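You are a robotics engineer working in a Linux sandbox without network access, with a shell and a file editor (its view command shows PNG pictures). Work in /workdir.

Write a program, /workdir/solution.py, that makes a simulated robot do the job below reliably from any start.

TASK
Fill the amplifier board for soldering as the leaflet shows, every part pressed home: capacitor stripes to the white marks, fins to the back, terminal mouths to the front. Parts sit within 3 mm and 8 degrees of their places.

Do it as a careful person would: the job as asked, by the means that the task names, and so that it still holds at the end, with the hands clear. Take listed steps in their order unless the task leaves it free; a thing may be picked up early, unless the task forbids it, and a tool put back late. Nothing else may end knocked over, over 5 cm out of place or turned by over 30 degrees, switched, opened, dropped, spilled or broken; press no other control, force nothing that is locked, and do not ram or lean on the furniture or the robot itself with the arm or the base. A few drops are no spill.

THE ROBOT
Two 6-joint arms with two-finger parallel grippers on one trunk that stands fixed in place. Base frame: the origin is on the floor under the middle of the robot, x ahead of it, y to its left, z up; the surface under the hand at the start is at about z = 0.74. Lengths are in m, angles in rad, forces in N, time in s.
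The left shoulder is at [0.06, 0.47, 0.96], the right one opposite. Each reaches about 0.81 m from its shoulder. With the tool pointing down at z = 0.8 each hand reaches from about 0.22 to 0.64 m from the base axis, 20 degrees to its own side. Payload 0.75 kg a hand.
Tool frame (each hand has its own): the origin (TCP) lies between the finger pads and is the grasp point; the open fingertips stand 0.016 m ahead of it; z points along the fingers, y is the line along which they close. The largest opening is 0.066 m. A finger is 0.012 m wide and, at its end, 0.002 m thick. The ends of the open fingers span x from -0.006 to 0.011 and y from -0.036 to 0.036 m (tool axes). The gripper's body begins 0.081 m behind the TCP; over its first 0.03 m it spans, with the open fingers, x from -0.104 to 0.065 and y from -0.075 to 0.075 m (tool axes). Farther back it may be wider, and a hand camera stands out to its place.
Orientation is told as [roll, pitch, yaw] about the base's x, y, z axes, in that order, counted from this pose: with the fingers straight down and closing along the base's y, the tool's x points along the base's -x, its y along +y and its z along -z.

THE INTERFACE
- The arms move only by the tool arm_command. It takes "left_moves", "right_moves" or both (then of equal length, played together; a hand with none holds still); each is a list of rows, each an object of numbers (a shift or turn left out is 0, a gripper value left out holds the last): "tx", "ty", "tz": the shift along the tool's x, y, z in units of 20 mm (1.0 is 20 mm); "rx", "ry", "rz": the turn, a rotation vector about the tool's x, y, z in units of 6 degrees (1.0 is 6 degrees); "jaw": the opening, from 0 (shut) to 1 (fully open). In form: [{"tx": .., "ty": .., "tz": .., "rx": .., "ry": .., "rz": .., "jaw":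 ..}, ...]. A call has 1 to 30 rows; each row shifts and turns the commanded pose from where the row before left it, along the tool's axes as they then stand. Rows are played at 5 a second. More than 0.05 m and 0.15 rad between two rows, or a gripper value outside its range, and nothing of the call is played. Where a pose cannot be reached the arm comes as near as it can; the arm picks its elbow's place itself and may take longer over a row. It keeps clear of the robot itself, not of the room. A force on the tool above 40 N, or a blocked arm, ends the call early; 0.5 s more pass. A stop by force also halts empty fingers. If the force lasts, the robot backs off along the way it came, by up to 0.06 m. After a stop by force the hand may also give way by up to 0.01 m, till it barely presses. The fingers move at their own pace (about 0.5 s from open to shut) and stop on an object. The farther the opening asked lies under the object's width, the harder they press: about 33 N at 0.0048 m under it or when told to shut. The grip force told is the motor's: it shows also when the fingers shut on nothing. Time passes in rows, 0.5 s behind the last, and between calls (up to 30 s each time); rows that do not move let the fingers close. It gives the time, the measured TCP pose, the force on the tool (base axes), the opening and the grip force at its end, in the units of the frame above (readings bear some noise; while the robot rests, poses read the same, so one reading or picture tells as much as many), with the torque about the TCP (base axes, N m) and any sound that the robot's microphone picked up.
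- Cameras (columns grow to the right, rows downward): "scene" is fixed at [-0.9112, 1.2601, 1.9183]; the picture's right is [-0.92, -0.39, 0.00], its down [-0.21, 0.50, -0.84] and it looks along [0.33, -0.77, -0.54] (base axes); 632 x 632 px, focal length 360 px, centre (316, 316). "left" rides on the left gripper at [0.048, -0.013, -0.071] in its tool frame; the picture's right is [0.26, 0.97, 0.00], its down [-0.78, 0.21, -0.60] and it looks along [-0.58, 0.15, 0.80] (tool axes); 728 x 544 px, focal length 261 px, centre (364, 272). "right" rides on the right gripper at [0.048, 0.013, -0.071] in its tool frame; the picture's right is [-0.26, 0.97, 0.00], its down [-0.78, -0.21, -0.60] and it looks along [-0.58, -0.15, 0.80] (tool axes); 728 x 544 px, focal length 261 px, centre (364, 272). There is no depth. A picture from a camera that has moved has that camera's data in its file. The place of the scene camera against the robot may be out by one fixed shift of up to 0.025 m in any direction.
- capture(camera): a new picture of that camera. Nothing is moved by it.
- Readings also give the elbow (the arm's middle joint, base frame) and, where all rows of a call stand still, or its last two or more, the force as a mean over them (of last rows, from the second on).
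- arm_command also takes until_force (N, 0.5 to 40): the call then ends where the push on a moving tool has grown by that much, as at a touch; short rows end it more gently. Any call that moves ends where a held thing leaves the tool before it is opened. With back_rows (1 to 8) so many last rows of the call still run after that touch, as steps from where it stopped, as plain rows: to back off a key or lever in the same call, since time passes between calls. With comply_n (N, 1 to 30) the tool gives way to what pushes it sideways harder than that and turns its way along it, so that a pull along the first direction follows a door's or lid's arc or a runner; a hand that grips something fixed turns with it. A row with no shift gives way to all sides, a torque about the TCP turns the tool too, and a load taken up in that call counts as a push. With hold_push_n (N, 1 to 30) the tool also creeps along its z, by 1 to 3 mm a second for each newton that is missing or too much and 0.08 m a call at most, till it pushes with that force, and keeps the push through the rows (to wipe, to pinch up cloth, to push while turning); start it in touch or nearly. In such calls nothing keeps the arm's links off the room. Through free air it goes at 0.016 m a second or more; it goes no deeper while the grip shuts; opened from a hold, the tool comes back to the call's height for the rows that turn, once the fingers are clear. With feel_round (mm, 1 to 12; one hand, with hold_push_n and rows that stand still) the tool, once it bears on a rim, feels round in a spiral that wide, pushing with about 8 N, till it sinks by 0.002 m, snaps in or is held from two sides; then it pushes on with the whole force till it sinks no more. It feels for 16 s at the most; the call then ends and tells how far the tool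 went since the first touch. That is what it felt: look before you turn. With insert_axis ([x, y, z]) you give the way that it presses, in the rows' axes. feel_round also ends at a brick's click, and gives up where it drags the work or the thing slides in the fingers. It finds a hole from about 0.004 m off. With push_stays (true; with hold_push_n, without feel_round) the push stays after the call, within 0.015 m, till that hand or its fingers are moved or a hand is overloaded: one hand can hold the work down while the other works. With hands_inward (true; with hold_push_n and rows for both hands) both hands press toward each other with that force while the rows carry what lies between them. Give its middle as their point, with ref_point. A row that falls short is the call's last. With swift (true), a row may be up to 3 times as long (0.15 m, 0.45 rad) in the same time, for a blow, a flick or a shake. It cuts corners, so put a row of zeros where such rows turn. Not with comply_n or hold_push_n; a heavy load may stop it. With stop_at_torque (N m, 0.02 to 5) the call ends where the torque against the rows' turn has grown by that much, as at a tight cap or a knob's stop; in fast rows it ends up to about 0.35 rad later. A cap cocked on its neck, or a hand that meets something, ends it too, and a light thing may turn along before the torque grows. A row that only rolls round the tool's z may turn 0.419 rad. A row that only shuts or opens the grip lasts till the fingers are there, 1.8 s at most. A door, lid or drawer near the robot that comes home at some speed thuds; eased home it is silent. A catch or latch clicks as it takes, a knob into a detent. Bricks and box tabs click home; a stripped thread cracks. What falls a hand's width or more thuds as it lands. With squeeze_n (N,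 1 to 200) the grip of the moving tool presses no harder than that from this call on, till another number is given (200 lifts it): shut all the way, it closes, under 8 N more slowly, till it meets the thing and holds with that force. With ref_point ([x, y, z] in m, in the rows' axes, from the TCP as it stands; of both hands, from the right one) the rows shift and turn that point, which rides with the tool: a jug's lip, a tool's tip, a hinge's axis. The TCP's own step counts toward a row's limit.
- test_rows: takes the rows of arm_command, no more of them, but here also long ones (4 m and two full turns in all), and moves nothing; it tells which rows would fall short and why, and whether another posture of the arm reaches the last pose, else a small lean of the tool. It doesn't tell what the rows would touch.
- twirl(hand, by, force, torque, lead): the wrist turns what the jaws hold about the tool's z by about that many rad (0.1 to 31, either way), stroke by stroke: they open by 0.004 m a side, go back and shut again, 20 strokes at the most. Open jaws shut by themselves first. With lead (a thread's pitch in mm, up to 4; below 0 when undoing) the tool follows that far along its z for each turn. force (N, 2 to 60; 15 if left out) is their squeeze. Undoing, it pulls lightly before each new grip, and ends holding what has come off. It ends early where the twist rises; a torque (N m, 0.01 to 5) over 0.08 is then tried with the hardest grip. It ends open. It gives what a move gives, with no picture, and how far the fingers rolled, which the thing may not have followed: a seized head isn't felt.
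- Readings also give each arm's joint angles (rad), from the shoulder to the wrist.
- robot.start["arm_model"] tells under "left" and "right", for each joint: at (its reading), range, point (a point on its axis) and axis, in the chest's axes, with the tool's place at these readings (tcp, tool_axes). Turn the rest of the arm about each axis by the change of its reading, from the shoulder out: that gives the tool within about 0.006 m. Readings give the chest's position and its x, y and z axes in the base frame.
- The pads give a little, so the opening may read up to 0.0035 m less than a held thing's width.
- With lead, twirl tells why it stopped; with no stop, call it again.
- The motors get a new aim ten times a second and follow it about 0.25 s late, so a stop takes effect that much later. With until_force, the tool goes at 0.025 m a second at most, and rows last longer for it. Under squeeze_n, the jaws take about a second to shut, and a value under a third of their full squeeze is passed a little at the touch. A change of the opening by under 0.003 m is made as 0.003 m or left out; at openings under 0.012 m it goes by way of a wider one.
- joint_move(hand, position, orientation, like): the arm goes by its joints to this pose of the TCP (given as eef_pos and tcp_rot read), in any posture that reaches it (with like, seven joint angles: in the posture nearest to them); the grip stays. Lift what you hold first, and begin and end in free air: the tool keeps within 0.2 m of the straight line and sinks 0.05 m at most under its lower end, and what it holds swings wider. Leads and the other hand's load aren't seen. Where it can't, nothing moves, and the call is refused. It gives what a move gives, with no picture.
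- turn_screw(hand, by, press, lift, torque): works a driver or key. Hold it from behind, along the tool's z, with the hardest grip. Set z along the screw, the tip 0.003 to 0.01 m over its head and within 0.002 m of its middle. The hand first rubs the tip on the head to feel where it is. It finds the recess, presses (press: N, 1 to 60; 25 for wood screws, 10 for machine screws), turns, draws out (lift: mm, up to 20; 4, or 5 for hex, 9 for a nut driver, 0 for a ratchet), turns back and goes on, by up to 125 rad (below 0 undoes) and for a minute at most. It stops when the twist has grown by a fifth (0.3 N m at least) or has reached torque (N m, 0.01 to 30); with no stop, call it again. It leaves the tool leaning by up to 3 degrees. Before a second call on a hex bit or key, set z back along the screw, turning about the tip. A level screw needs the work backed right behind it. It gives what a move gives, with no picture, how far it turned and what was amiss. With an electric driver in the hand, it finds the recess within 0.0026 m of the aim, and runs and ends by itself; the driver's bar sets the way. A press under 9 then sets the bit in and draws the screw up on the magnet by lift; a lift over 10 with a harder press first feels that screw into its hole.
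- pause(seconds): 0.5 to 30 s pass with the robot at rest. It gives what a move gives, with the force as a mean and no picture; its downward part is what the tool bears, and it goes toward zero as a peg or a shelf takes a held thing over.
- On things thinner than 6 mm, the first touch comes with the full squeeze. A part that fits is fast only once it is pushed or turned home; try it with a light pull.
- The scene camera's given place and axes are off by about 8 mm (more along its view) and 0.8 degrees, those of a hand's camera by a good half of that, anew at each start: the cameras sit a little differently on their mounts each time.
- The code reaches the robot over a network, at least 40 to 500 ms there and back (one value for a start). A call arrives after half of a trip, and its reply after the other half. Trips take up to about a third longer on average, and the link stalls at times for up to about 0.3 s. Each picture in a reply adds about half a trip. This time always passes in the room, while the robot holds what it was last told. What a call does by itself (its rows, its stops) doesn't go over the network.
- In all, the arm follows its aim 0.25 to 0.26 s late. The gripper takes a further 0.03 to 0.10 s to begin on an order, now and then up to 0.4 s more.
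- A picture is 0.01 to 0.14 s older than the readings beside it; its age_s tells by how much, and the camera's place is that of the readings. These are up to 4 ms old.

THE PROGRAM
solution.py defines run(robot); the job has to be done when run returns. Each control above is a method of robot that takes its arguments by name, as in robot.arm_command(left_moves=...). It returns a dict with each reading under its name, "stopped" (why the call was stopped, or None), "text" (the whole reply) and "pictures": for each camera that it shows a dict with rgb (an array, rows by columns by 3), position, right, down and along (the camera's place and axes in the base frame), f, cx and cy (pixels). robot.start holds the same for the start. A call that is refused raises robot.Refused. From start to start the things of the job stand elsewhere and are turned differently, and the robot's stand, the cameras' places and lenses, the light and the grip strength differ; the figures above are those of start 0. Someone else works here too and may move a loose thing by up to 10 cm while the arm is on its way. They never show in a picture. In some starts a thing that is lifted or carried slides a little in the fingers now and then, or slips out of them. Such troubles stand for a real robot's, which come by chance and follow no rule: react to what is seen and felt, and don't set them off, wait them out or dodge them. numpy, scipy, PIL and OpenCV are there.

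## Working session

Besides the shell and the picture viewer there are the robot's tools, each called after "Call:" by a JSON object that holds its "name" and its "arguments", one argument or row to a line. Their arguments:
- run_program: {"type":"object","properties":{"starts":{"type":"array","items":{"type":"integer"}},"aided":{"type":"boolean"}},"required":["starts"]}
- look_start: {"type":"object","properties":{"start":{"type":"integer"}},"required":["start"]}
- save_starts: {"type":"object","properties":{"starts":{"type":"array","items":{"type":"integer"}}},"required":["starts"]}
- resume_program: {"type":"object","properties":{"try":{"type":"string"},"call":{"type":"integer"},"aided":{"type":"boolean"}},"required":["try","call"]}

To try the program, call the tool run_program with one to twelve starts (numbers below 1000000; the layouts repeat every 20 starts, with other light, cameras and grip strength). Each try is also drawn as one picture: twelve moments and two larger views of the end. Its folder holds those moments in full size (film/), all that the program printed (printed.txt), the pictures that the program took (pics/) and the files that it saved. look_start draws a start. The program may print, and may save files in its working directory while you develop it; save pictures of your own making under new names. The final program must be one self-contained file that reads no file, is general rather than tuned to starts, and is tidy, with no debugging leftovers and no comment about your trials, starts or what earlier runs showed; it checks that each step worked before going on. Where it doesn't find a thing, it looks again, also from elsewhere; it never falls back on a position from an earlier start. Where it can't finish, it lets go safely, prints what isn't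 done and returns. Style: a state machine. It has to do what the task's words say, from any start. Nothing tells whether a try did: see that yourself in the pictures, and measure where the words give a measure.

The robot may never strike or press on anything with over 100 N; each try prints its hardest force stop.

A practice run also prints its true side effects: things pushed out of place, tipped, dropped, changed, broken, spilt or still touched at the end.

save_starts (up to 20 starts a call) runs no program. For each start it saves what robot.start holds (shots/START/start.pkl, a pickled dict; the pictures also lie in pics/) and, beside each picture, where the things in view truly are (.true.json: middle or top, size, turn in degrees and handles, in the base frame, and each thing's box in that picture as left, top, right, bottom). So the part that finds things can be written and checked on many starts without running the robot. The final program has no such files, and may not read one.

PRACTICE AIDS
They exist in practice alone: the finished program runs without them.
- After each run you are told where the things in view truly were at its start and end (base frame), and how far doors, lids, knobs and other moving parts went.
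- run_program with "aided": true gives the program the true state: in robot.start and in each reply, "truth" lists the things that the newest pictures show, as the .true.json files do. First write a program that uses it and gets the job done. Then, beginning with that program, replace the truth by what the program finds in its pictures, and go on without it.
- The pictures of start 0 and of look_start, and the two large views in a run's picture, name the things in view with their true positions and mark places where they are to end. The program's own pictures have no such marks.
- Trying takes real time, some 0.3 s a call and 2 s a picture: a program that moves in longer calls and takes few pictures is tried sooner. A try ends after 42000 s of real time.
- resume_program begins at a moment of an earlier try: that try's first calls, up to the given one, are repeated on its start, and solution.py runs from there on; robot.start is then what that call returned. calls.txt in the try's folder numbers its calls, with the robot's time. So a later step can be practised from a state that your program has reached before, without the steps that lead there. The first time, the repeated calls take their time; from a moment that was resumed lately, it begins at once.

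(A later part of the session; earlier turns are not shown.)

```bash
cd /workdir/dev && ls && cat mk.sh && wc -l src/* && diff -ru old/v31 src | head -220
```

```text
ba1.py
ba2.py
ba3.py
ba4.py
cl.py
core.py
dbg.py
dr.py
e1.py
e2.py
e3.py
e4.py
e5.py
e6.py
e7.py
ed.py
em1.py
ev.sh
fg.py
fg2.py
fg3.py
fg4.py
fin.py
fing.pkl
fing.py
fing2.py
fu.py
fu1.py
fu2.py
fu3.py
hm.py
hook.py
hook_data.py
hook_drop.py
hook_lost.py
id1.py
keep.py
kin.py
kk.py
lg.sh
lg2.py
lib0.py
lo.pkl
lo.py
lv.py
mk.sh
mk2.py
mont.py
ms1.py
nf.py
nf2.py
obs1.pkl
obs2.pkl
off.py
old
ov.py
pa.py
pcb_ortho.png
pk.py
pl1.py
pl2.py
pl3.py
plot.py
pm0.py
poses1.pkl
pr.py
pv.py
py
q.py
rp.py
rp1.py
rp2.py
rs.py
rs2.py
rs3.py
s2.py
sh1.py
sh2.py
sm.py
src
st1.py
st2.py
st3.py
st4.py
st5.py
su.py
t.py
t1.py
t10.py
t11.py
t12.py
t13.py
t14.py
t15.py
t16.py
t17.py
t2.py
t3.py
t4.py
t5.py
t6.py
t7.py
t8.py
t9.py
vis0.py
wm.pkl
wm0.py
x1.py
x2.py
x3.py
x4.py
x5.py
x5lib.py
x6.py
x7.py
x8.py
xlib.py
xv.py
#!/bin/bash
cd /workdir/dev; cat src/*.py "$@" > ../solution.py; cd ..; python3 -c "import solution"
    12 src/00_head.py
    54 src/10_geom.py
   290 src/20_edges.py
   239 src/30_things.py
   332 src/40_arm.py
   294 src/50_sight.py
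   132 src/55_fallen.py
   289 src/60_grips.py
   289 src/70_hands.py
   468 src/80_job.py
  2399 total
diff -ru old/v31/30_things.py src/30_things.py
--- old/v31/30_things.py	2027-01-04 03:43:39.632076529 +0000
+++ src/30_things.py	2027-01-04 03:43:39.653775254 +0000
@@ -194,7 +194,8 @@
     slots = [Box((x - 1.4, side * 185, 12), (x + 1.4, side * 375, 12.5)) for x in ROWS for side in (-1, 1)]
     blocks = [Box((x - 11, y + side * 11, 0), (x + 11, y + side * 19, 11.5)) for x, y in CRADLES for side in (-1, 1)]
     plate, face = Box((-155, -400, -12), (155, 400, -0.6)), Box((-154, -399, 0), (154, 399, 0))
-    apron = Box((-290, -500, -13), (168, 500, -12))
+    apron = Box((-290, -500, -13), (168, 500, -12))       # the bare bench round it
+    outskirts = [Box((-290, side * 330, -13), (260, side * 780, -12)) for side in (1, -1)]      # and the bench beyond, left and right
     solids = [plate] + strips + posts
     surroundings = [Box((-400, -900, -60), (400, 900, -12)), Box((200, -260, -12), (400, 260, 330))]       # the bench and the leaflet
     border = rectangle(np.zeros(3), SIZE - 12.4 * MM, LINE, (1, 1, 0), 5 * MM)
diff -ru old/v31/55_fallen.py src/55_fallen.py
--- old/v31/55_fallen.py	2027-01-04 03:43:39.631976339 +0000
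+++ src/55_fallen.py	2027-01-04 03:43:39.653488764 +0000
@@ -2,7 +2,7 @@
 
 # ---------------------------------------------------------------- finding a part that has fallen
 
-WOOD, UNKNOWN = 3, 4        # with the three tints: the surfaces that a pixel may show
+WOOD, OUTSKIRTS, UNKNOWN = 3, 4, 5      # with the three tints: the surfaces that a pixel may show
 
 
 def paint(image, view, points, value):
@@ -16,9 +16,9 @@
     """Which surface each pixel ought to show, and where that bears white print."""
     tray, board = scene.tray.frame, scene.board.frame
     surfaces, printed = np.full(view.free.shape, UNKNOWN, np.uint8), np.zeros(view.free.shape, np.uint8)
-    for frame, boxes, surface in ((tray, [Tray.apron], WOOD), (tray, [Tray.plate], UNKNOWN), (tray, [Tray.face], BLUE), (tray, Tray.strips, PINK),
-                                  (tray, Tray.slots + Tray.blocks, UNKNOWN), (board, Board.solids, UNKNOWN),
-                                  (board, [Board.face], GREEN), (board, Board.holder[1:] + Board.clips, UNKNOWN)):
+    for frame, boxes, surface in ((tray, Tray.outskirts, OUTSKIRTS), (tray, [Tray.apron], WOOD), (tray, [Tray.plate], UNKNOWN),
+                                  (tray, [Tray.face], BLUE), (tray, Tray.strips, PINK), (tray, Tray.slots + Tray.blocks, UNKNOWN),
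+                                  (board, Board.solids, UNKNOWN), (board, [Board.face], GREEN), (board, Board.holder[1:] + Board.clips, UNKNOWN)):
         for box in boxes:
             paint(surfaces, view, apply(frame, np.linspace(box.corners[:, None], box.corners, 12).reshape(-1, 3)), surface)
     for part in scene.parts:
@@ -31,18 +31,26 @@
     return surfaces, cv2.dilate(printed, near) > 0
 
 
+def shades(rgb):
+    """A picture's two hues and its lightness."""
+    return np.log(rgb.astype(np.float32) + 8) @ np.array([(1, -0.5, 1 / 3), (0, 1, 1 / 3), (-1, -0.5, 1 / 3)], np.float32)
+
+
 def strangeness(scene, view):
-    """For each pixel: 1 where it lacks the colour of the surface that it ought to show, -1 where it has it, 0 where that can't be told."""
+    """For each pixel: 1 where it lacks the colour of the surface that it ought to show, -1 where it has it, 0 where that can't be told.
+
+    Other things lie on the outskirts of the bench, so there a pixel ought to look like most of those around it.
+    """
     (surfaces, printed), result = backdrop(scene, view), np.zeros(view.free.shape, np.float32)
-    levels = np.log(cv2.GaussianBlur(view.rgb, (3, 3), 0) + 8)
-    hues, lights = levels @ np.array([(1, -0.5), (0, 1), (-1, -0.5)], np.float32), levels.mean(2)
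-    for surface, tolerance, gloss in ((GREEN, 0.25, 0.45), (BLUE, 0.2, 0.05), (PINK, 0.15, 0.35), (WOOD, 0.3, 0.3)):
+    picture = shades(cv2.GaussianBlur(view.rgb, (3, 3), 0))
+    for surface, tolerance, gloss in ((GREEN, 0.25, 0.45), (BLUE, 0.2, 0.05), (PINK, 0.15, 0.35), (WOOD, 0.3, 0.3), (OUTSKIRTS, 0.3, 0.3)):
         pixels = surfaces == surface
         if pixels.sum() > 300:
-            hue, light = hues[pixels], lights[pixels] - np.median(lights[pixels])
-            usual = np.median(hue, axis=0)
-            share = np.clip(hue @ usual / (usual @ usual + 1e-6), 1 - gloss * (light > -0.2), 1 + gloss)
-            away = np.hypot(np.linalg.norm(hue - np.outer(share, usual), axis=1), 0.12 * light)
+            seen = picture[pixels]
+            usual = shades(cv2.medianBlur(view.rgb.astype(np.uint8), 151))[pixels] if surface == OUTSKIRTS else np.median(seen, axis=0)[None]
+            hue, usual, light = seen[:, :2], usual[:, :2], seen[:, 2] - usual[:, 2]
+            share = np.clip((hue * usual).sum(1) / ((usual ** 2).sum(1) + 1e-6), 1 - gloss * (light > -0.2), 1 + gloss)
+            away = np.hypot(np.linalg.norm(hue - share[:, None] * usual, axis=1), 0.12 * light)
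             result[pixels] = np.clip(3 * (away / tolerance - 1), -1, ~(printed[pixels] & (light > 0.25)))
     return result
 
@@ -67,9 +75,9 @@
     return np.stack(np.meshgrid(*(np.arange(*each) * MM for each in ranges), indexing="ij"), -1)
 
 
-def suspects(scene, views, least):
-    """The few points at which the space is at least so strange, the strangest first."""
-    grid = lattice((-285, 175, 5), (-480, 481, 5), (-7, 60, 5))
+def suspects(scene, views, ground, least):
+    """The few points over a stretch of ground at which the space is at least so strange, the strangest first."""
+    grid = lattice(*((low + 5, high, 5) for low, high in zip(ground.low[:2] / MM, ground.high[:2] / MM)), (-7, 60, 5))
     points, found = apply(scene.tray.frame, grid.reshape(-1, 3)), []
     score = ndimage.gaussian_filter(np.maximum(filled(scene, views, points), 0).reshape(grid.shape[:3]) ** 3, 1.0).ravel()
     while score.max() > least and len(found) < 3:
diff -ru old/v31/70_hands.py src/70_hands.py
--- old/v31/70_hands.py	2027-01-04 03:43:39.632033549 +0000
+++ src/70_hands.py	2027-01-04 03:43:39.653998304 +0000
@@ -50,13 +50,10 @@
             self.travel(goal, None if self.held else opening)
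         return goal is not None
 
-    def look_over_tray(self):
-        """Pictures of all that lies on this arm's half of the tray, behind the board and on the bench in front."""
-        side = self.arm.side
-        lookouts = ((-230, 320, 130, 0, 0), (-120, 340, 130, 10, 0), (-10, 340, 130, 10, 10), (60, 260, 130, -10, 25), (-50, 230, 130, -20, 0),
-                    (-150, 190, 130, 0, 0), (-230, 120, 130, -10, 0), (-140, 70, 130, -10, 0), (-30, 110, 160, -20, 10), (20, 20, 160, -30, 25),
-                    (70, 190, 140, -75, 15))
-        return [self.look() for x, y, z, heading, lean in lookouts if self.visit(self.scene.tray.frame, mm(x, side * y, z), side * heading, lean)]
+    def look_over(self, lookouts):
+        """Pictures from these places on this arm's side."""
+        side, tray = self.arm.side, self.scene.tray
+        return [self.look() for x, y, z, heading, lean in lookouts if self.visit(tray.frame, mm(x, side * y, z), side * heading, lean)]
 
     def look_round(self, point):
         """Pictures of a thing at this point from all sides that the arm can get to, each from as near as there is room."""
diff -ru old/v31/80_job.py src/80_job.py
--- old/v31/80_job.py	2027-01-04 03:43:39.632052899 +0000
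+++ src/80_job.py	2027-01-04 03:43:39.654348915 +0000
@@ -30,6 +30,12 @@
     PATIENCE = 25       # troubles without progress after which the job is given up
     STARTED = 4.2 * MM  # a part that stands no higher over its seat has its pins in the holes
     GRIP_FORCES, PUSH_FORCES = (5, 10, 14, 18, 22, 26), (5, 10, 15, 19, 23, 26, 29, 32)
+    # Where the left hand looks from in a search, as x, y and z on the tray, heading and lean; the right hand mirrors them.
+    OVER_TRAY = ((-230, 320, 130, 0, 0), (-120, 340, 130, 10, 0), (-10, 340, 130, 10, 10), (60, 260, 130, -10, 25),
+                 (-50, 230, 130, -20, 0), (-150, 190, 130, 0, 0), (-230, 120, 130, -10, 0), (-140, 70, 130, -10, 0),
+                 (-30, 110, 160, -20, 10), (20, 20, 160, -30, 25), (70, 190, 140, -75, 15))
+    OVER_BENCH = ((150, 400, 130, 0, 30), (150, 520, 130, 0, 30), (130, 660, 130, 15, 30), (20, 540, 130, 10, 10),
+                  (0, 680, 130, 20, 10), (-110, 540, 130, 10, 0), (-130, 680, 130, 30, 0), (-230, 520, 130, 10, 0))
 
     def __init__(self, robot):
         self.scene = Scene(robot)
@@ -117,11 +123,13 @@
         return State.CHOOSE
 
     def search(self):
-        """Look the tray over, one half after the other, and go round whatever doesn't belong there."""
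+        """Look the tray over, one half after the other, then the bench beside it, and go round whatever doesn't belong there."""
         scene, (kind, last_seen), views, checked = self.scene, self.missing.pop(), [], []
-        for arm, least in zip(self.arms_from(last_seen), (0.1, 0.03)):
-            views += self.use(arm).look_over_tray()
-            for point in suspects(scene, views, least):
+        near, far = self.arms_from(last_seen)
+        for arm, lookouts, ground, least in ((near, self.OVER_TRAY, Tray.apron, 0.1), (far, self.OVER_TRAY, Tray.apron, 0.03),
+                                             (near, self.OVER_BENCH, Tray.outskirts[scene.arms.index(near)], 0.03)):
+            views += self.use(arm).look_over(lookouts)
+            for point in suspects(scene, views, ground, least):
                 if all(np.linalg.norm(point - other) > 10 * MM for other in checked):
                     checked.append(point)
                     where = find_fallen(scene, self.use(self.arms_from(point)[0]).look_round(point), kind, point)
```

```bash
cd /workdir/dev && cat dbg.py && echo ------- && cat hook_drop.py && echo ------ && cat hook_lost.py
```

```text
# ---- development hooks
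import pickle, time, os
np.set_printoptions(precision=1,suppress=True,linewidth=200)
class D: views=[]; calls=[]; truth=None; n=0; job=None; state=''; t0=time.time(); log=open('log.txt','w'); fits=[]
def say(*a): print(*a,file=D.log,flush=True)
class Rec:
    def __init__(s,robot): s.r=robot; s.start=robot.start; s.Refused=robot.Refused
    def __getattr__(s,k):
        def f(**kw):
            rep=getattr(s.r,k)(**kw); D.n+=1
            if rep.get('truth'): D.truth=rep['truth']
            extra=[l for l in rep['text'].split('\n') if 'out of reach' in l or not l.startswith(('left','right','chest','t:','taken','stops so far'))]
            if extra and extra!=['heard: snap']: say('     !',D.n,extra)
            D.calls.append((k,kw,{a:b for a,b in rep.items() if a not in('pictures','truth','text')}))
            return rep
        return f
def gdesc(T):
    R=T[:3,:3]; return 'hd %.0f ln %.0f h %.0f'%(np.degrees(np.arctan2(-R[0,1],R[1,1])),np.degrees(np.arcsin(R[2,0]*-1)),apply(T,Hand.PAD)[2]*1e3)
def wd(T): R=T[:3,:3]; return 'h%.0f l%.0f s%.0f'%(np.degrees(np.arctan2(-R[0,1],R[1,1])),np.degrees(np.arcsin(-R[2,0])),np.degrees(np.arcsin(R[2,1])))
_ff=find_fallen
def find_fallen(scene,views,kind,point):
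    F=_ff(scene,views,kind,point); T=inv(scene.tray.frame)
    say('   find',kind.name,apply(T,point)*1e3,'v%d-%d'%(len(D.views)-len(views),len(D.views)-1),None if F is None else (apply(T@F,kind.middle)*1e3,round(np.degrees(np.arccos(F[2,2]))),max(D.fits)),truth(Part(kind,scene.tray,pose(point))))
    return F
def truth(part):
    c=apply(part.where,mm(0,0,10)); T=[t for t in (D.truth or []) if part.kind.name.split()[-1] in t['name'] and (part.kind.name.split()[-1]!='capacitor' or part.kind.name in t['name'])]
    if not T: return ''
    t=min(T,key=lambda t:np.linalg.norm(t['centre']-c)); return t['centre'][:2],t['yaw'],t['tilt'],t['foot_top_z'][0]
def wrap(cls,name):
    def deco(g):
        f=getattr(cls,name); setattr(cls,name,lambda s,*a,**k:g(f,s,*a,**k))
    return deco
for _st in State:
    if _st is State.DONE: continue
    def _g(f,s,_n=_st.name):
        D.state=_n; D.job=s; n=D.n
        try: r=f(s)
        except Trouble as t: say('  TROUBLE',_n,t,'call',D.n); raise
        if _n=='CHOOSE' and r is State.APPROACH:
            e=s.errand; say('%s %s %s %s %s -> %s call %d t %.0f'%(e.part.kind.name,s.place.seats[0][:2,3]*1e3,e.part.relative[:2,3]*1e3,e.arm.name,'FALLEN '+wd(e.part.where@e.grip.tool)+' / '+wd(e.goal@e.grip.tool)+' bed'*int(e.seat[2,2]<.5) if e.part.fallen else gdesc(e.grip.tool),'board' if e.fixture is s.scene.board else e.seat[:2,3]*1e3,D.n,time.time()-D.t0))
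        if _n=='STOCK': say('stock',len(s.scene.parts),D.n,round(time.time()-D.t0),' '.join('%s%.0f,%.0f%s'%(p.kind.name[:4],*(p.relative[:2,3]*1e3),'f'*int(p.relative[0,0]<0)) for p in s.scene.parts if p.holder is s.scene.tray))
        if _n in('SEARCH','PUSH','INSPECT','EXAMINE','RECOVER','LAY_DOWN'): say('  ',_n,'->',r.name,D.n,'home',sum(p.home for p in s.places))
        if _n in('RELEASE','STOCK','FINISH','RECOVER','SEARCH'): save()
        if _n=='CHOOSE' and D.n>globals().get('CUT',1900): say('CUT'); return State.FINISH
        if _n=='PRESS' and r is State.RELEASE and not s.place.home: say('   released unsnapped')
        if _n=='RELEASE' and globals().get('LIMIT') and sum(p.home for p in s.places)>=LIMIT: return State.FINISH
        return r
    wrap(Job,_st.name.lower())(_g)
def save(): pickle.dump((D.views,D.calls),open('x.pkl','wb'))
def snap_parts(sc): return [(p.kind.name,p.where,isinstance(p.holder,Arm)) for p in sc.parts]
@wrap(Scene,'look')
def _(f,s,arm,fingers=False):
    c=inv(s.board.frame)@arm.tool; v=f(s,arm,fingers); D.moved=(apply(inv(s.board.frame)@arm.tool,Hand.PAD)-apply(c,Hand.PAD))*1e3; D.fits=[]
    D.look='v%d %s mv %.1f'%(len(D.views),'/'.join('%.2f'%x.agreement for x in v.fits),np.linalg.norm(D.moved))
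    D.views.append(dict(tag=D.state,camera=v.camera,gap=arm.gap,tool=arm.tool,f=v.f,hand=arm.name,truth=D.truth,n=D.n,board=s.board.frame,tray=s.tray.frame,parts=snap_parts(s),mount=arm.mount))
    if D.state in('SURVEY','STOCK') and (np.linalg.norm(D.moved)>3 or v.fits[-1].agreement<.5): say('   ',D.look,D.moved)
    return v
@wrap(Scene,'fit_part')
def _(f,s,*a,**k):
    r=f(s,*a,**k); D.fits.append('%.2f'%r.agreement); return r
def _seen(name):
    def g(f,s,*a,**k):
        part=a[0] if name=='spot' else s.held; F=part.relative
        try: return f(s,*a,**k)
        finally:
            d=difference(part.relative,F); D.views[-1]['parts']=snap_parts(s.scene)
            say('   %-5s'%D.state[:5].lower(),D.look,'fit','/'.join(D.fits),d[:3]*1e3,d[3:]/DEG,'gap %.1f'%(s.arm.gap*1e3),truth(part))
    wrap(Worker,name)(g)
_seen('spot'); _seen('check_held')
@wrap(Worker,'land')
def _(f,s,tool,point,height,leeway):
    n=D.n; go=s.go; ms=[]
    def g(goal,stride=20*MM,learn=True):
        go(goal,stride,learn)
        if stride==4*MM: ms.append('%.1f'%(np.hypot(*s.miss(tool,point)[:2])*1e3))
    s.go=g
    try: f(s,tool,point,height,leeway)
    finally: del s.go; say('     land',s.miss(tool,point)*1e3,'calls',D.n-n,'/'.join(ms))
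@wrap(Worker,'sink')
def _(f,s,goal):
    r=f(s,goal); say('     sink',s.miss(goal@inv(s.held.relative),Hand.PAD)*1e3); return r
@wrap(Worker,'pressing')
def _(f,s,tool,point,forces,drag,feet=None):
    ahead=unit(np.cross(tool[:3,1],EZ)); B=np.array([ahead,np.cross(EZ,ahead),EZ]); out=[]
    try:
        for force,h in f(s,tool,point,forces,drag,feet):
            out.append('%d:%.1f,%.1f,%.1f(%d)%s'%(force,*(B@s.miss(tool,point)*1e3),s.arm.force[2],'S'*s.arm.snapped())); yield force,h
    finally: say('     %s'%('inse' if feet is not None else 'settle' if forces[0]<2 else 'push '+gdesc(D.job.errand.grip.tool)),*out)
def run(robot):
    try: Job(Rec(robot)).run()
    finally: save(); print('calls',D.n,'time',round(time.time()-D.t0))
@wrap(Worker,'slide')
def _(f,s,landing,way):
    a=apply(s.arm.tool,Hand.PAD); n=D.n; f(s,landing,way); b=apply(s.arm.tool,Hand.PAD)-a; say('     slide %.1f of %.1f dz %.1f in %d'%(b@unit(way)*1e3,way[1]*1e3,b[2]*1e3,D.n-n),'S'*s.arm.snapped())
-------
CUT=3200; D.rng=None; D.drops=[]
@wrap(Job,'carry')
def _(f,s):
    if D.rng is None: D.rng=np.random.default_rng(int(abs(s.scene.robot.start['left_eef_pos'][0]*1e4+s.scene.robot.start['right_eef_pos'][1]*1e7))+int(s.scene.robot.start['pictures']['left']['rgb'].sum()))
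    w=s.worker; arm=w.arm; part=w.held
    if len(D.drops)>=5 or s.place in D.drops or s.errand.fixture is not s.scene.board or D.rng.random()>0.25: return f(s)
    play=arm.play; D.drops.append(s.place)
    def cut(aims,opening=None,still=0):
        k=int(min(len(aims)-1,D.rng.integers(0,5)))
        if k: play(aims[:k])
        play(aims[k:k+2],arm.gap+8*MM,still=3); say('  DROP',part.kind.name,'row',k,'of',len(aims),'at',apply(inv(s.scene.tray.frame)@arm.tool,Hand.PAD)*1e3)
        return True
    arm.play=cut
    try: w.travel(raised(s.errand.goal@inv(part.relative),s.hover()))
    finally: del arm.play
    w.rise(0.02); arm.play([],0,still=2); s.check_grip()
@wrap(Job,'choose')
def _(f,s):
    return State.FINISH if len(D.drops)>=5 and D.drops[-1] not in s.open_places() else f(s)
------
@wrap(Job,'release')
def _(f,s):
    r=f(s); n=sum(p.home for p in s.places); done=s.__dict__.setdefault('pert',set())
    if int(round(s.scene.robot.start['left_eef_pos'][0]*1e4))%4==0 and n in(3,6,9) and n not in done:
        done.add(n); sc=s.scene
        G=sc.tray.frame@pose({3:mm(15,-15,0),6:mm(-3,4,0),9:mm(20,40,0)}[n],rot({3:8,6:1,9:5}[n]*DEG*EZ))@inv(sc.tray.frame)
        for fx in (sc.board,sc.tray)[:1+(n==9)]: fx.rough=G@fx.rough
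        say('  PERTURBED ESTIMATE',n)
    return r
```

```bash
cd /workdir/dev && cat src/80_job.py
```

```text
# ---------------------------------------------------------------- the job

class State(Enum):
    SURVEY = auto()         # find the tray and the board, and learn how the arms truly move
    STOCK = auto()          # find the parts
    SEARCH = auto()         # find a part that has fallen
    CHOOSE = auto()         # plan the next carry
    EXAMINE = auto()        # make sure which way round a part stands
    APPROACH = auto()       # look at the part from close by
    GRASP = auto()
    CARRY = auto()
    SET_DOWN = auto()       # on the tray, for a new grip
    INSERT = auto()         # set the pins into their holes
    SLIDE = auto()          # a fuse, against an end stop
    PRESS = auto()
    RELEASE = auto()
    PUSH = auto()           # with the fingertips, where the grip couldn't press the part home
    RECOVER = auto()
    LAY_DOWN = auto()       # let go of a part that no seat takes
    INSPECT = auto()
    FINISH = auto()
    DONE = auto()


class Job:
    """The state machine. Each state is the method of its name and returns the next state."""
    TRIES = 8           # failures after which a place is left as it is
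    PATIENCE = 25       # troubles without progress after which the job is given up
    STARTED = 4.2 * MM  # a part that stands no higher over its seat has its pins in the holes
    GRIP_FORCES, PUSH_FORCES = (5, 10, 14, 18, 22, 26), (5, 10, 15, 19, 23, 26, 29, 32)
    # Where the left hand looks from in a search, as x, y and z on the tray, heading and lean; the right hand mirrors them.
    OVER_TRAY = ((-230, 320, 130, 0, 0), (-120, 340, 130, 10, 0), (-10, 340, 130, 10, 10), (60, 260, 130, -10, 25),
                 (-50, 230, 130, -20, 0), (-150, 190, 130, 0, 0), (-230, 120, 130, -10, 0), (-140, 70, 130, -10, 0),
                 (-30, 110, 160, -20, 10), (20, 20, 160, -30, 25), (70, 190, 140, -75, 15))
    OVER_BENCH = ((150, 400, 130, 0, 30), (150, 520, 130, 0, 30), (130, 660, 130, 15, 30), (20, 540, 130, 10, 10),
                  (0, 680, 130, 20, 10), (-110, 540, 130, 10, 0), (-130, 680, 130, 30, 0), (-230, 520, 130, 10, 0))

    def __init__(self, robot):
        self.scene = Scene(robot)
        self.workers = [Worker(self.scene, arm) for arm in self.scene.arms]
        self.places = [Place(*place) for step in LEAFLET for place in step]
        self.place, self.worker, self.errand = self.places[0], self.workers[0], None
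        self.missing = []       # the parts that are still to be searched for, as their kinds and their last known places
        self.stocktakes = self.inspections = self.troubles = 0

    def run(self):
        state = State.SURVEY
        while state is not State.DONE:
            try:
                state = getattr(self, state.name.lower())()
            except (Trouble, self.scene.robot.Refused, np.linalg.LinAlgError) as trouble:
                print(f"{state.name.lower()}: {trouble}")
                state = self.after_trouble(state)
        left = [place.kind.name for place in self.places if not place.home]
        print(f"Not pressed home: {', '.join(left)}." if left else "All parts are pressed home.")

    def after_trouble(self, state):
        self.troubles += 1
        self.place.failures += state is not State.INSPECT
        if state is State.FINISH:
            return State.DONE
        if self.troubles < self.PATIENCE and state is not State.SURVEY:
            return State.RECOVER
        return State.LAY_DOWN if self.worker.held and state is not State.LAY_DOWN else State.FINISH

    def use(self, arm):
        """Make this arm the one at work; the other one stands by."""
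        for worker in self.workers:
            if worker.arm is not arm:
                worker.stand_by()
        self.worker = self.workers[self.scene.arms.index(arm)]
        return self.worker

    def arms_from(self, point):
        """Both arms, the one nearer to a point first."""
        return sorted(self.scene.arms, key=lambda arm: np.linalg.norm(arm.shoulder - point))

    def loose_parts(self, kind):
        seated = [place.part for place in self.places]
        return [part for part in self.scene.parts if part.kind is kind and part not in seated]

    def open_places(self):
        return [place for place in self.places if not place.home and place.failures < self.TRIES]

    def forget(self, part):
        """A part isn't where it was thought to be."""
        self.scene.parts.remove(part)
        self.missing.append((part.kind, part.where[:3, 3]))
        for place in self.places:
            if place.part is part:
                place.part, place.home = None, False

    # finding things

    def survey(self):
        scene = self.scene
        for arm in scene.arms:
            worker, side = self.use(arm), arm.side
            worker.find_fixtures()
            for x, y, z, heading, lean, opening in ((-15, 200, 150, 0, 10, 66), (-45, 100, 120, -25, 20, 40), (-5, 0, 120, -40, 42, 20),
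                                                    (-85, 30, 120, -50, 20, 66), (-45, 140, 120, -90, 0, 66), (-15, 280, 120, 60, 0, 40)):
                if worker.visit(scene.tray.frame, mm(x, side * y, z), side * heading, lean, opening * MM):
                    scene.look(arm, fingers=True)
        scene.calibration.settle()
        return State.STOCK

    def stock(self):
        scene = self.scene
        x, y, heading = ((0, 0, 0), (-20, 35, 15), (15, -30, -20))[self.stocktakes % 3]
        self.stocktakes += 1
        found = []
        for arm in sorted(scene.arms, key=lambda arm: arm is not self.worker.arm):
            worker, side, views = self.use(arm), arm.side, []
            for row, along in ((-100, 315), (-40, 315), (20, 315), (20, 245), (-40, 245), (-100, 245), (-120, 60)):
                if worker.visit(scene.tray.frame, mm(row + x, side * (along + y), 103), side * heading):
                    views.append(worker.look())
            found += scene.find_parts(views, side)
        scene.take_stock(found)
        if self.stocktakes > 1 and scene.lacking(self.place.kind) > 0:
            self.missing.append((self.place.kind, self.worker.arm.tool[:3, 3]))
        return State.CHOOSE

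    def search(self):
        """Look the tray over, one half after the other, then the bench beside it, and go round whatever doesn't belong there."""
        scene, (kind, last_seen), views, checked = self.scene, self.missing.pop(), [], []
        near, far = self.arms_from(last_seen)
        for arm, lookouts, ground, least in ((near, self.OVER_TRAY, Tray.apron, 0.1), (far, self.OVER_TRAY, Tray.apron, 0.03),
                                             (near, self.OVER_BENCH, Tray.outskirts[scene.arms.index(near)], 0.03)):
            views += self.use(arm).look_over(lookouts)
            for point in suspects(scene, views, ground, least):
                if all(np.linalg.norm(point - other) > 10 * MM for other in checked):
                    checked.append(point)
                    where = find_fallen(scene, self.use(self.arms_from(point)[0]).look_round(point), kind, point)
                    if where is not None:
                        self.adopt(kind, where)
                        return State.CHOOSE
        return State.CHOOSE

    def adopt(self, kind, where):
        """Note a part that was found again. It has fallen, unless it stands in a slot or in its holes."""
        scene = self.scene
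        in_slot = kind is not FUSE and where[2, 2] > np.cos(5 * DEG) and (inv(scene.tray.frame) @ where)[2, 3] < (Tray.TOP + 2) * MM
        free = (place for place in self.places if place.kind is kind and place.part is None)
        place = next((place for place in free if place.height_of(inv(scene.board.frame) @ where) < self.STARTED), None)
        if place:
            place.part = Part(kind, scene.board, where, SURE)
        scene.parts.append(place.part if place else Part(kind, scene.tray, where, fallen=not in_slot))

    def look_closely(self, part, doubt=STANDING):
        """Look at a part from the front until it is seen and its way round is sure. Returns whether it is seen."""
        worker = self.use(self.arms_from(part.where[:3, 3])[0])
        seen = False
        for x, y, heading in ((-15, 0, 0), (-40, 20, -20), (-5, -20, 25)):
            if worker.visit(pose(part.where[:3, 3]), mm(x, y * worker.arm.side, 75), heading * worker.arm.side, 20):
                seen |= worker.spot(part, doubt)
            if seen and not part.in_doubt:
                break
        return seen

    def examine(self):
        part = self.errand.part
        if not self.look_closely(part):
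            self.forget(part)
            raise Trouble(f"the {part.kind.name} isn't where it was")
        if part.in_doubt:
            raise Trouble(f"it isn't clear which way round the {part.kind.name} stands")
        return State.CHOOSE

    # one part's way

    def choose(self):
        if self.missing:
            return State.SEARCH
        if not self.open_places():
            return State.INSPECT
        place = self.place = self.open_places()[0]
        if place.part:
            return State.PUSH
        parts = self.loose_parts(place.kind)
        places = [other for other in self.open_places() if other.kind is place.kind and other.part is None]
        plans = [Rescuer(self.scene, part).plan for part in parts if part.fallen]
        plans.append(partial(next_errand, self.scene, places, [part for part in parts if not part.fallen]))
        if place.failures >= self.TRIES / 2:        # a fallen part comes first, but it mustn't use up the tries of this place
            plans.reverse()
        self.errand = next(filter(None, (plan() for plan in plans)), None)
        if self.errand is None:
            place.failures += 3
            return State.STOCK if self.scene.lacking(place.kind) > 0 else State.CHOOSE
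        return State.EXAMINE if self.errand.part.in_doubt else State.APPROACH

    def approach(self):
        part, grip, worker = self.errand.part, self.errand.grip, self.use(self.errand.arm)
        planned = apply(part.where, part.kind.middle)
        worker.travel(raised(part.where @ grip.tool, self.hover()), self.planner().widest_opening(worker.arm, grip))
        seen = worker.spot(part, LEANING if part.fallen else STANDING) or self.look_closely(part)
        if not seen or part.fallen and np.linalg.norm(apply(part.where, part.kind.middle) - planned) > 3 * MM:      # it may have rolled on
            self.forget(part)
            raise Trouble(f"the {part.kind.name} isn't where it was")
        step = difference(raised(part.where @ grip.tool, self.hover()), worker.arm.tool)
        if np.linalg.norm(step[:3]) > 20 * MM or np.linalg.norm(step[3:]) > 10 * DEG or part.in_doubt:
            self.place.failures += 1
            return State.CHOOSE
        return State.GRASP

    def planner(self):
        return Planner(self.scene, self.errand.part)

    def hover(self):
        return self.planner().hover(self.errand.grip)

    def grasp(self):
        part, grip, worker, arm = self.errand.part, self.errand.grip, self.worker, self.errand.arm
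        part.failed_grips.append(grip)      # until it has worked
        goal, top = part.where @ grip.tool, part.top_over(apply(grip.tool, Hand.PAD))
        worker.trim(raised(goal, top + 19 * MM), Hand.PAD, 1.5 * MM, 4 * MM)
        if top > 8 * MM:
            worker.go(raised(goal, top - 4 * MM), 6 * MM)
            if worker.miss(goal, Hand.PAD)[2] > top + 2 * MM:
                raise Trouble(f"a finger stands on the {part.kind.name}")
        worker.go(goal, 6 * MM)
        miss = worker.trim(goal, Hand.PAD, 1.0 * MM, 1.5 * MM)
        if np.hypot(*miss[:2]) > 2.5 * MM or miss[2] > 3 * MM:
            raise Trouble(f"the fingers don't get down to the {part.kind.name}")
        arm.play([], 0, still=1)
        if not -5 * MM < arm.gap - grip.width < 2 * MM or arm.gap < 2 * MM:
            raise Trouble(f"the fingers don't hold the {part.kind.name} as planned")
        worker.gap_at_grasp = max(arm.gap, grip.width - 1.4 * MM)
        part.give(arm, part.where)
        part.relative[1, 3] -= apply(part.relative, apply(grip.tool, Hand.PAD))[1]      # the fingers have centred it
        if part is self.place.part:
            self.errand.aim = self.errand.goal
            return State.PRESS
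        worker.doubt_hold(0.8 * MM, 2 * DEG)
        worker.rise(12 * MM, 4 * MM)
        worker.rise(self.hover() - 12 * MM)
        self.check_grip()
        return State.CARRY

    def true_grip(self):
        """The grip as it is seen. A fuse swings level in its clips, so for them the hand keeps its planned lean."""
        errand, tool = self.errand, inv(self.errand.part.relative)
        if errand.part.kind is FUSE and errand.fixture is self.scene.board:
            tool = pose(apply(tool, Hand.PAD), errand.grip.tool[:3, :3]) @ pose(-Hand.PAD)
        return Grip(tool, errand.arm.gap + 1 * MM)

    def check_grip(self):
        """Look how the part is held. For the board it has to be seen, and held so that the hand has room there."""
        errand = self.errand
        seen = self.worker.check_held()
        if errand.fixture is self.scene.board and not seen:
            raise Trouble(f"the {errand.part.kind.name} isn't seen between the fingers")
        tight = errand.fixture is self.scene.board and errand.part.kind is not FUSE
        if self.planner().room(errand.arm, self.true_grip(), errand.goal) < (-0.5 if tight else -3) * MM:
            raise Trouble(f"the {errand.part.kind.name} is held so that the hand has no room at its seat")

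    def carry(self):
        errand = self.errand
        self.worker.travel(raised(errand.goal @ self.true_grip().tool, self.hover()))
        self.check_grip()
        return State.INSERT if errand.fixture is self.scene.board else State.SET_DOWN

    def land(self, aim, leeway):
        """Look at the part just over its seat, twice where its hold is in doubt, and land it in the pose that aim() gives."""
        errand, worker = self.errand, self.worker
        for height in mm(12, 20, 12):
            worker.go(raised(aim() @ inv(errand.part.relative), errand.part.kind.depth + height), 8 * MM)
            self.check_grip()
            if len(worker.views) > 1:
                break
        worker.land_held(aim(), leeway)

    def set_down(self):
        errand, part = self.errand, self.errand.part
        rest, lying = errand.seat.copy(), errand.seat[2, 2] < 0.5
        rest[0, 3] = max(rest[0, 3], Tray.FRONT * MM)
        for low_enough in mm(2.5, 2.5, 3, 3.5, 4) * (2 if lying or part.kind is FUSE else 1):
            self.land(lambda: errand.goal, mm(0.8, 0.8) if lying else mm(0.65, 3))
            if self.worker.sink(errand.fixture.frame @ rest) < low_enough:
                part.give(errand.fixture, errand.fixture.frame @ rest)
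                part.set_downs += 1
                if part.fallen and not lying:
                    part.facing, part.set_downs = 0.0, 0
                part.fallen = lying
                return State.RELEASE
            self.worker.doubt_hold(1.5 * MM, 3 * DEG)
        raise Trouble(f"the {part.kind.name} doesn't go into its slot")

    def landing(self):
        """The pose that this try's landing aims at. A fuse comes down one end first, short of that clip's end stop."""
        errand, tool = self.errand, self.errand.arm.tool
        closing, (across, along) = unit(tool[:3, 1] * (1, 1, 0)), errand.part.kind.landings[errand.landings]
        if errand.part.kind is not FUSE:
            return pose(across * np.cross(closing, EZ) + along * closing) @ errand.goal
        slope = errand.part.where[2, 1]
        high = np.sign(slope if abs(slope) > 3 * DEG else errand.goal[:3, 1] @ tool[:3, 2])
        low_end, tilt = mm(0, -18.8 * high, 0), rot(high * np.clip(abs(slope), 6 * DEG, 9 * DEG) * EX)
        return pose(along * closing) @ errand.goal @ pose(low_end + across * high * EY, tilt) @ pose(-low_end)

    def insert(self):
        errand = self.errand
        if errand.landings == len(errand.part.kind.landings):
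            errand.part.facing = 0.0
            raise Trouble(f"the {errand.part.kind.name} doesn't go in")
        errand.arm.sounds = ""
        self.land(self.landing, errand.part.kind.leeway)
        errand.aim = self.landing()
        return State.SLIDE if errand.part.kind is FUSE else State.PRESS

    def slide(self):
        """Slide the fuse's low end against its stop, so that the other end clears its own. Where it is felt, there is the seat."""
        errand, part, goal = self.errand, self.errand.part, self.errand.goal
        way = -np.sign(part.where[2, 1]) * goal[:3, 1]
        self.worker.slide(self.landing(), way * (FUSE.landings[errand.landings, 0] + 1 * MM))
        middle = apply(part.where, FUSE.middle)
        beyond = (middle - goal[:3, 3]) @ way
        if not errand.arm.snapped() and (beyond > 2.2 * MM or beyond < -0.75 * MM and errand.landings < 2):     # over the stop, or stuck short of it
            errand.landings += 1
            self.worker.doubt_hold(2 * MM, 4 * DEG)
            return State.INSERT
        part.give(errand.arm, pose(middle - FUSE.middle, goal[:3, :3]))       # it will swing level
        errand.aim, errand.drag = pose(beyond * way) @ goal, 1.2 * MM * way
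        return State.PRESS

    def press(self):
        """Press the part in between the fingers."""
        errand, worker, place, board = self.errand, self.worker, self.place, self.scene.board
        part, arm = errand.part, errand.arm
        gave_way = worker.press(errand.aim, [force for force in self.GRIP_FORCES if force <= errand.grip.firmness], errand.drag, arm.snapped)
        errand.landings += 1
        if not arm.snapped():
            part.give(arm, raised(part.where, max(1 * MM - (inv(errand.goal) @ part.where)[2, 3], 0)))     # the fingers may have slid down on it
            worker.doubt_hold(2 * MM, 4 * DEG)
            seen_in = worker.check_held() and place.height_of(inv(board.frame) @ part.where) < self.STARTED
            if gave_way and (seen_in or part.kind is FUSE or worker.sticks()):
                place.part = part
        if arm.snapped():
            self.note_home(part, errand.seat)
        elif place.part is part:
            place.failures += 1
            part.give(board, part.where)
        return State.RELEASE if place.part is part else State.INSERT

    def note_home(self, part, seat):
        self.place.part, self.place.home, self.troubles = part, True, 0
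        part.give(self.scene.board, self.scene.board.frame @ seat)

    def release(self):
        part, worker = self.errand.part, self.worker
        part.failed_grips.clear()
        worker.open()
        worker.rise(self.hover())
        self.check_standing(part, self.place.doubt if self.place.part is part else STANDING)
        return State.CHOOSE

    def check_standing(self, part, doubt):
        """Look whether a part stands where it was left."""
        if not self.worker.spot(part, doubt) and not self.look_closely(part, doubt) and not self.place.home:
            self.forget(part)
            raise Trouble(f"the {part.kind.name} isn't seen where it was left")

    def check_seated(self, goal):
        """Look how the part sits in its place."""
        part = self.place.part
        if part.kind is FUSE:
            part.give(part.holder, raised(goal, 2 * MM))
        self.check_standing(part, self.place.doubt)

    def push(self):
        """Push a part home that stands in its holes: by turns with the fingertips on its top and with a new grip."""
        place, part, board = self.place, self.place.part, self.scene.board
        seat, by_grip = place.seat_for(part.relative), place.pushes % 3 == (0 if part.kind is TRANSISTOR else 2)
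        place.pushes += 1
        goal, planner = board.frame @ seat, Planner(self.scene, part)
        options = planner.options(upright_grips(part.kind) if by_grip else pushes(part.kind), [goal], PRESS_SPARE)
        if not options:
            raise Trouble(f"the fingers can't get at the {part.kind.name}")
        _, arm, grip, _ = options[min(2 * (place.pushes - 1), len(options) - 1)]
        self.errand, worker = Errand(part, arm, grip, board, seat), self.use(arm)
        worker.travel(raised(goal @ grip.tool, self.hover()), planner.widest_opening(arm, grip) if by_grip else grip.opening)
        self.check_seated(goal)
        arm.sounds = ""
        if by_grip:
            part.give(board, raised(goal, np.clip((inv(goal) @ part.where)[2, 3], 0, part.kind.depth)))        # the fingers will set it upright
            return State.GRASP
        force = worker.push(goal @ grip.tool, self.PUSH_FORCES, (apply(part.where, part.kind.top) - apply(goal, part.kind.top)) * (1, 1, 0), arm.snapped)
        worker.rise(self.hover())
        if arm.snapped():
            self.note_home(part, seat)
        self.check_seated(goal)
        if not place.home and (force < 26 or place.height_of(part.relative) > 0.8 * MM):
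            if part.kind is FUSE:       # it has to be lifted off an end stop
                part.give(board, raised(goal, 2.5 * MM))
                place.part, place.pushes = None, 0
            raise Trouble(f"the {part.kind.name} isn't home")
        self.note_home(part, seat)
        return State.CHOOSE

    # when things go wrong

    def recover(self):
        """Get clear, find the tray and the board again if they are lost, and bring a held part back to the tray."""
        worker, scene = self.worker, self.scene
        worker.arm.play([], still=2)
        if worker.held and worker.arm.gap < 2 * MM:
            self.forget(worker.held)
        if worker.held and worker.held is self.place.part:      # pulling it out would tear the board from its holder
            worker.held.give(scene.board, worker.held.where)
        if not worker.held:
            worker.open()
        worker.get_clear()
        if scene.tray.lost or scene.board.lost:
            worker.find_fixtures()
        if not worker.held:
            return State.CHOOSE
        if self.place.failures > self.TRIES + 2:
            return State.LAY_DOWN
        errand = Planner(scene, worker.held).way_back(worker.arm, self.true_grip())
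        self.errand = errand or self.errand
        return State.CARRY if errand else State.LAY_DOWN

    def lay_down(self):
        """Lower the held part onto a bare stretch of the tray and let go."""
        worker, tray = self.worker, self.scene.tray.frame
        part, arm = worker.held, worker.arm
        if not worker.visit(tray, mm(-115, arm.side * 130, 90)):
            raise Trouble("there is no place to lay the part down")
        lowest = min(apply(part.where, part.kind.skin)[:, 2].min(), apply(arm.tool, Hand.TIP)[2])
        worker.rise(tray[2, 3] - lowest)
        self.forget(part)
        worker.open()
        worker.get_clear()
        return State.CHOOSE if self.troubles < self.PATIENCE else State.FINISH

    # the end

    def inspect(self):
        """Look the board over; what isn't seen home is taken up again."""
        scene, views = self.scene, []
        self.inspections += 1
        if self.inspections > 3:
            return State.FINISH
        for arm in sorted(scene.arms, key=lambda arm: arm is not self.worker.arm):
            worker = self.use(arm)
            for x, y, heading in ((-50, 120, 0), (10, 100, -20), (-40, 40, -20)):
                if worker.visit(scene.board.frame, mm(x, arm.side * y, 85), arm.side * heading, 20):
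                    views.append(worker.look())
        for place in self.places:
            part = place.part
            if self.inspections == 1:       # a second chance, now that the tray is clear
                place.failures = min(place.failures, self.TRIES // 2)
            if part and not (scene.spot(scene.nearest_views(views, part.where), part, place.doubt) and place.height_of(part.relative) < 2.5 * MM):
                part.give(scene.board, scene.board.frame @ place.seat_for(part.relative))
                if not self.look_closely(part, place.doubt):
                    self.forget(part)
                elif place.height_of(part.relative) > 2.5 * MM:
                    place.home = False
        return State.CHOOSE if self.open_places() else State.FINISH

    def finish(self):
        for worker in self.workers:
            worker.stand_by()
        return State.DONE


def run(robot):
    Job(robot).run()
```

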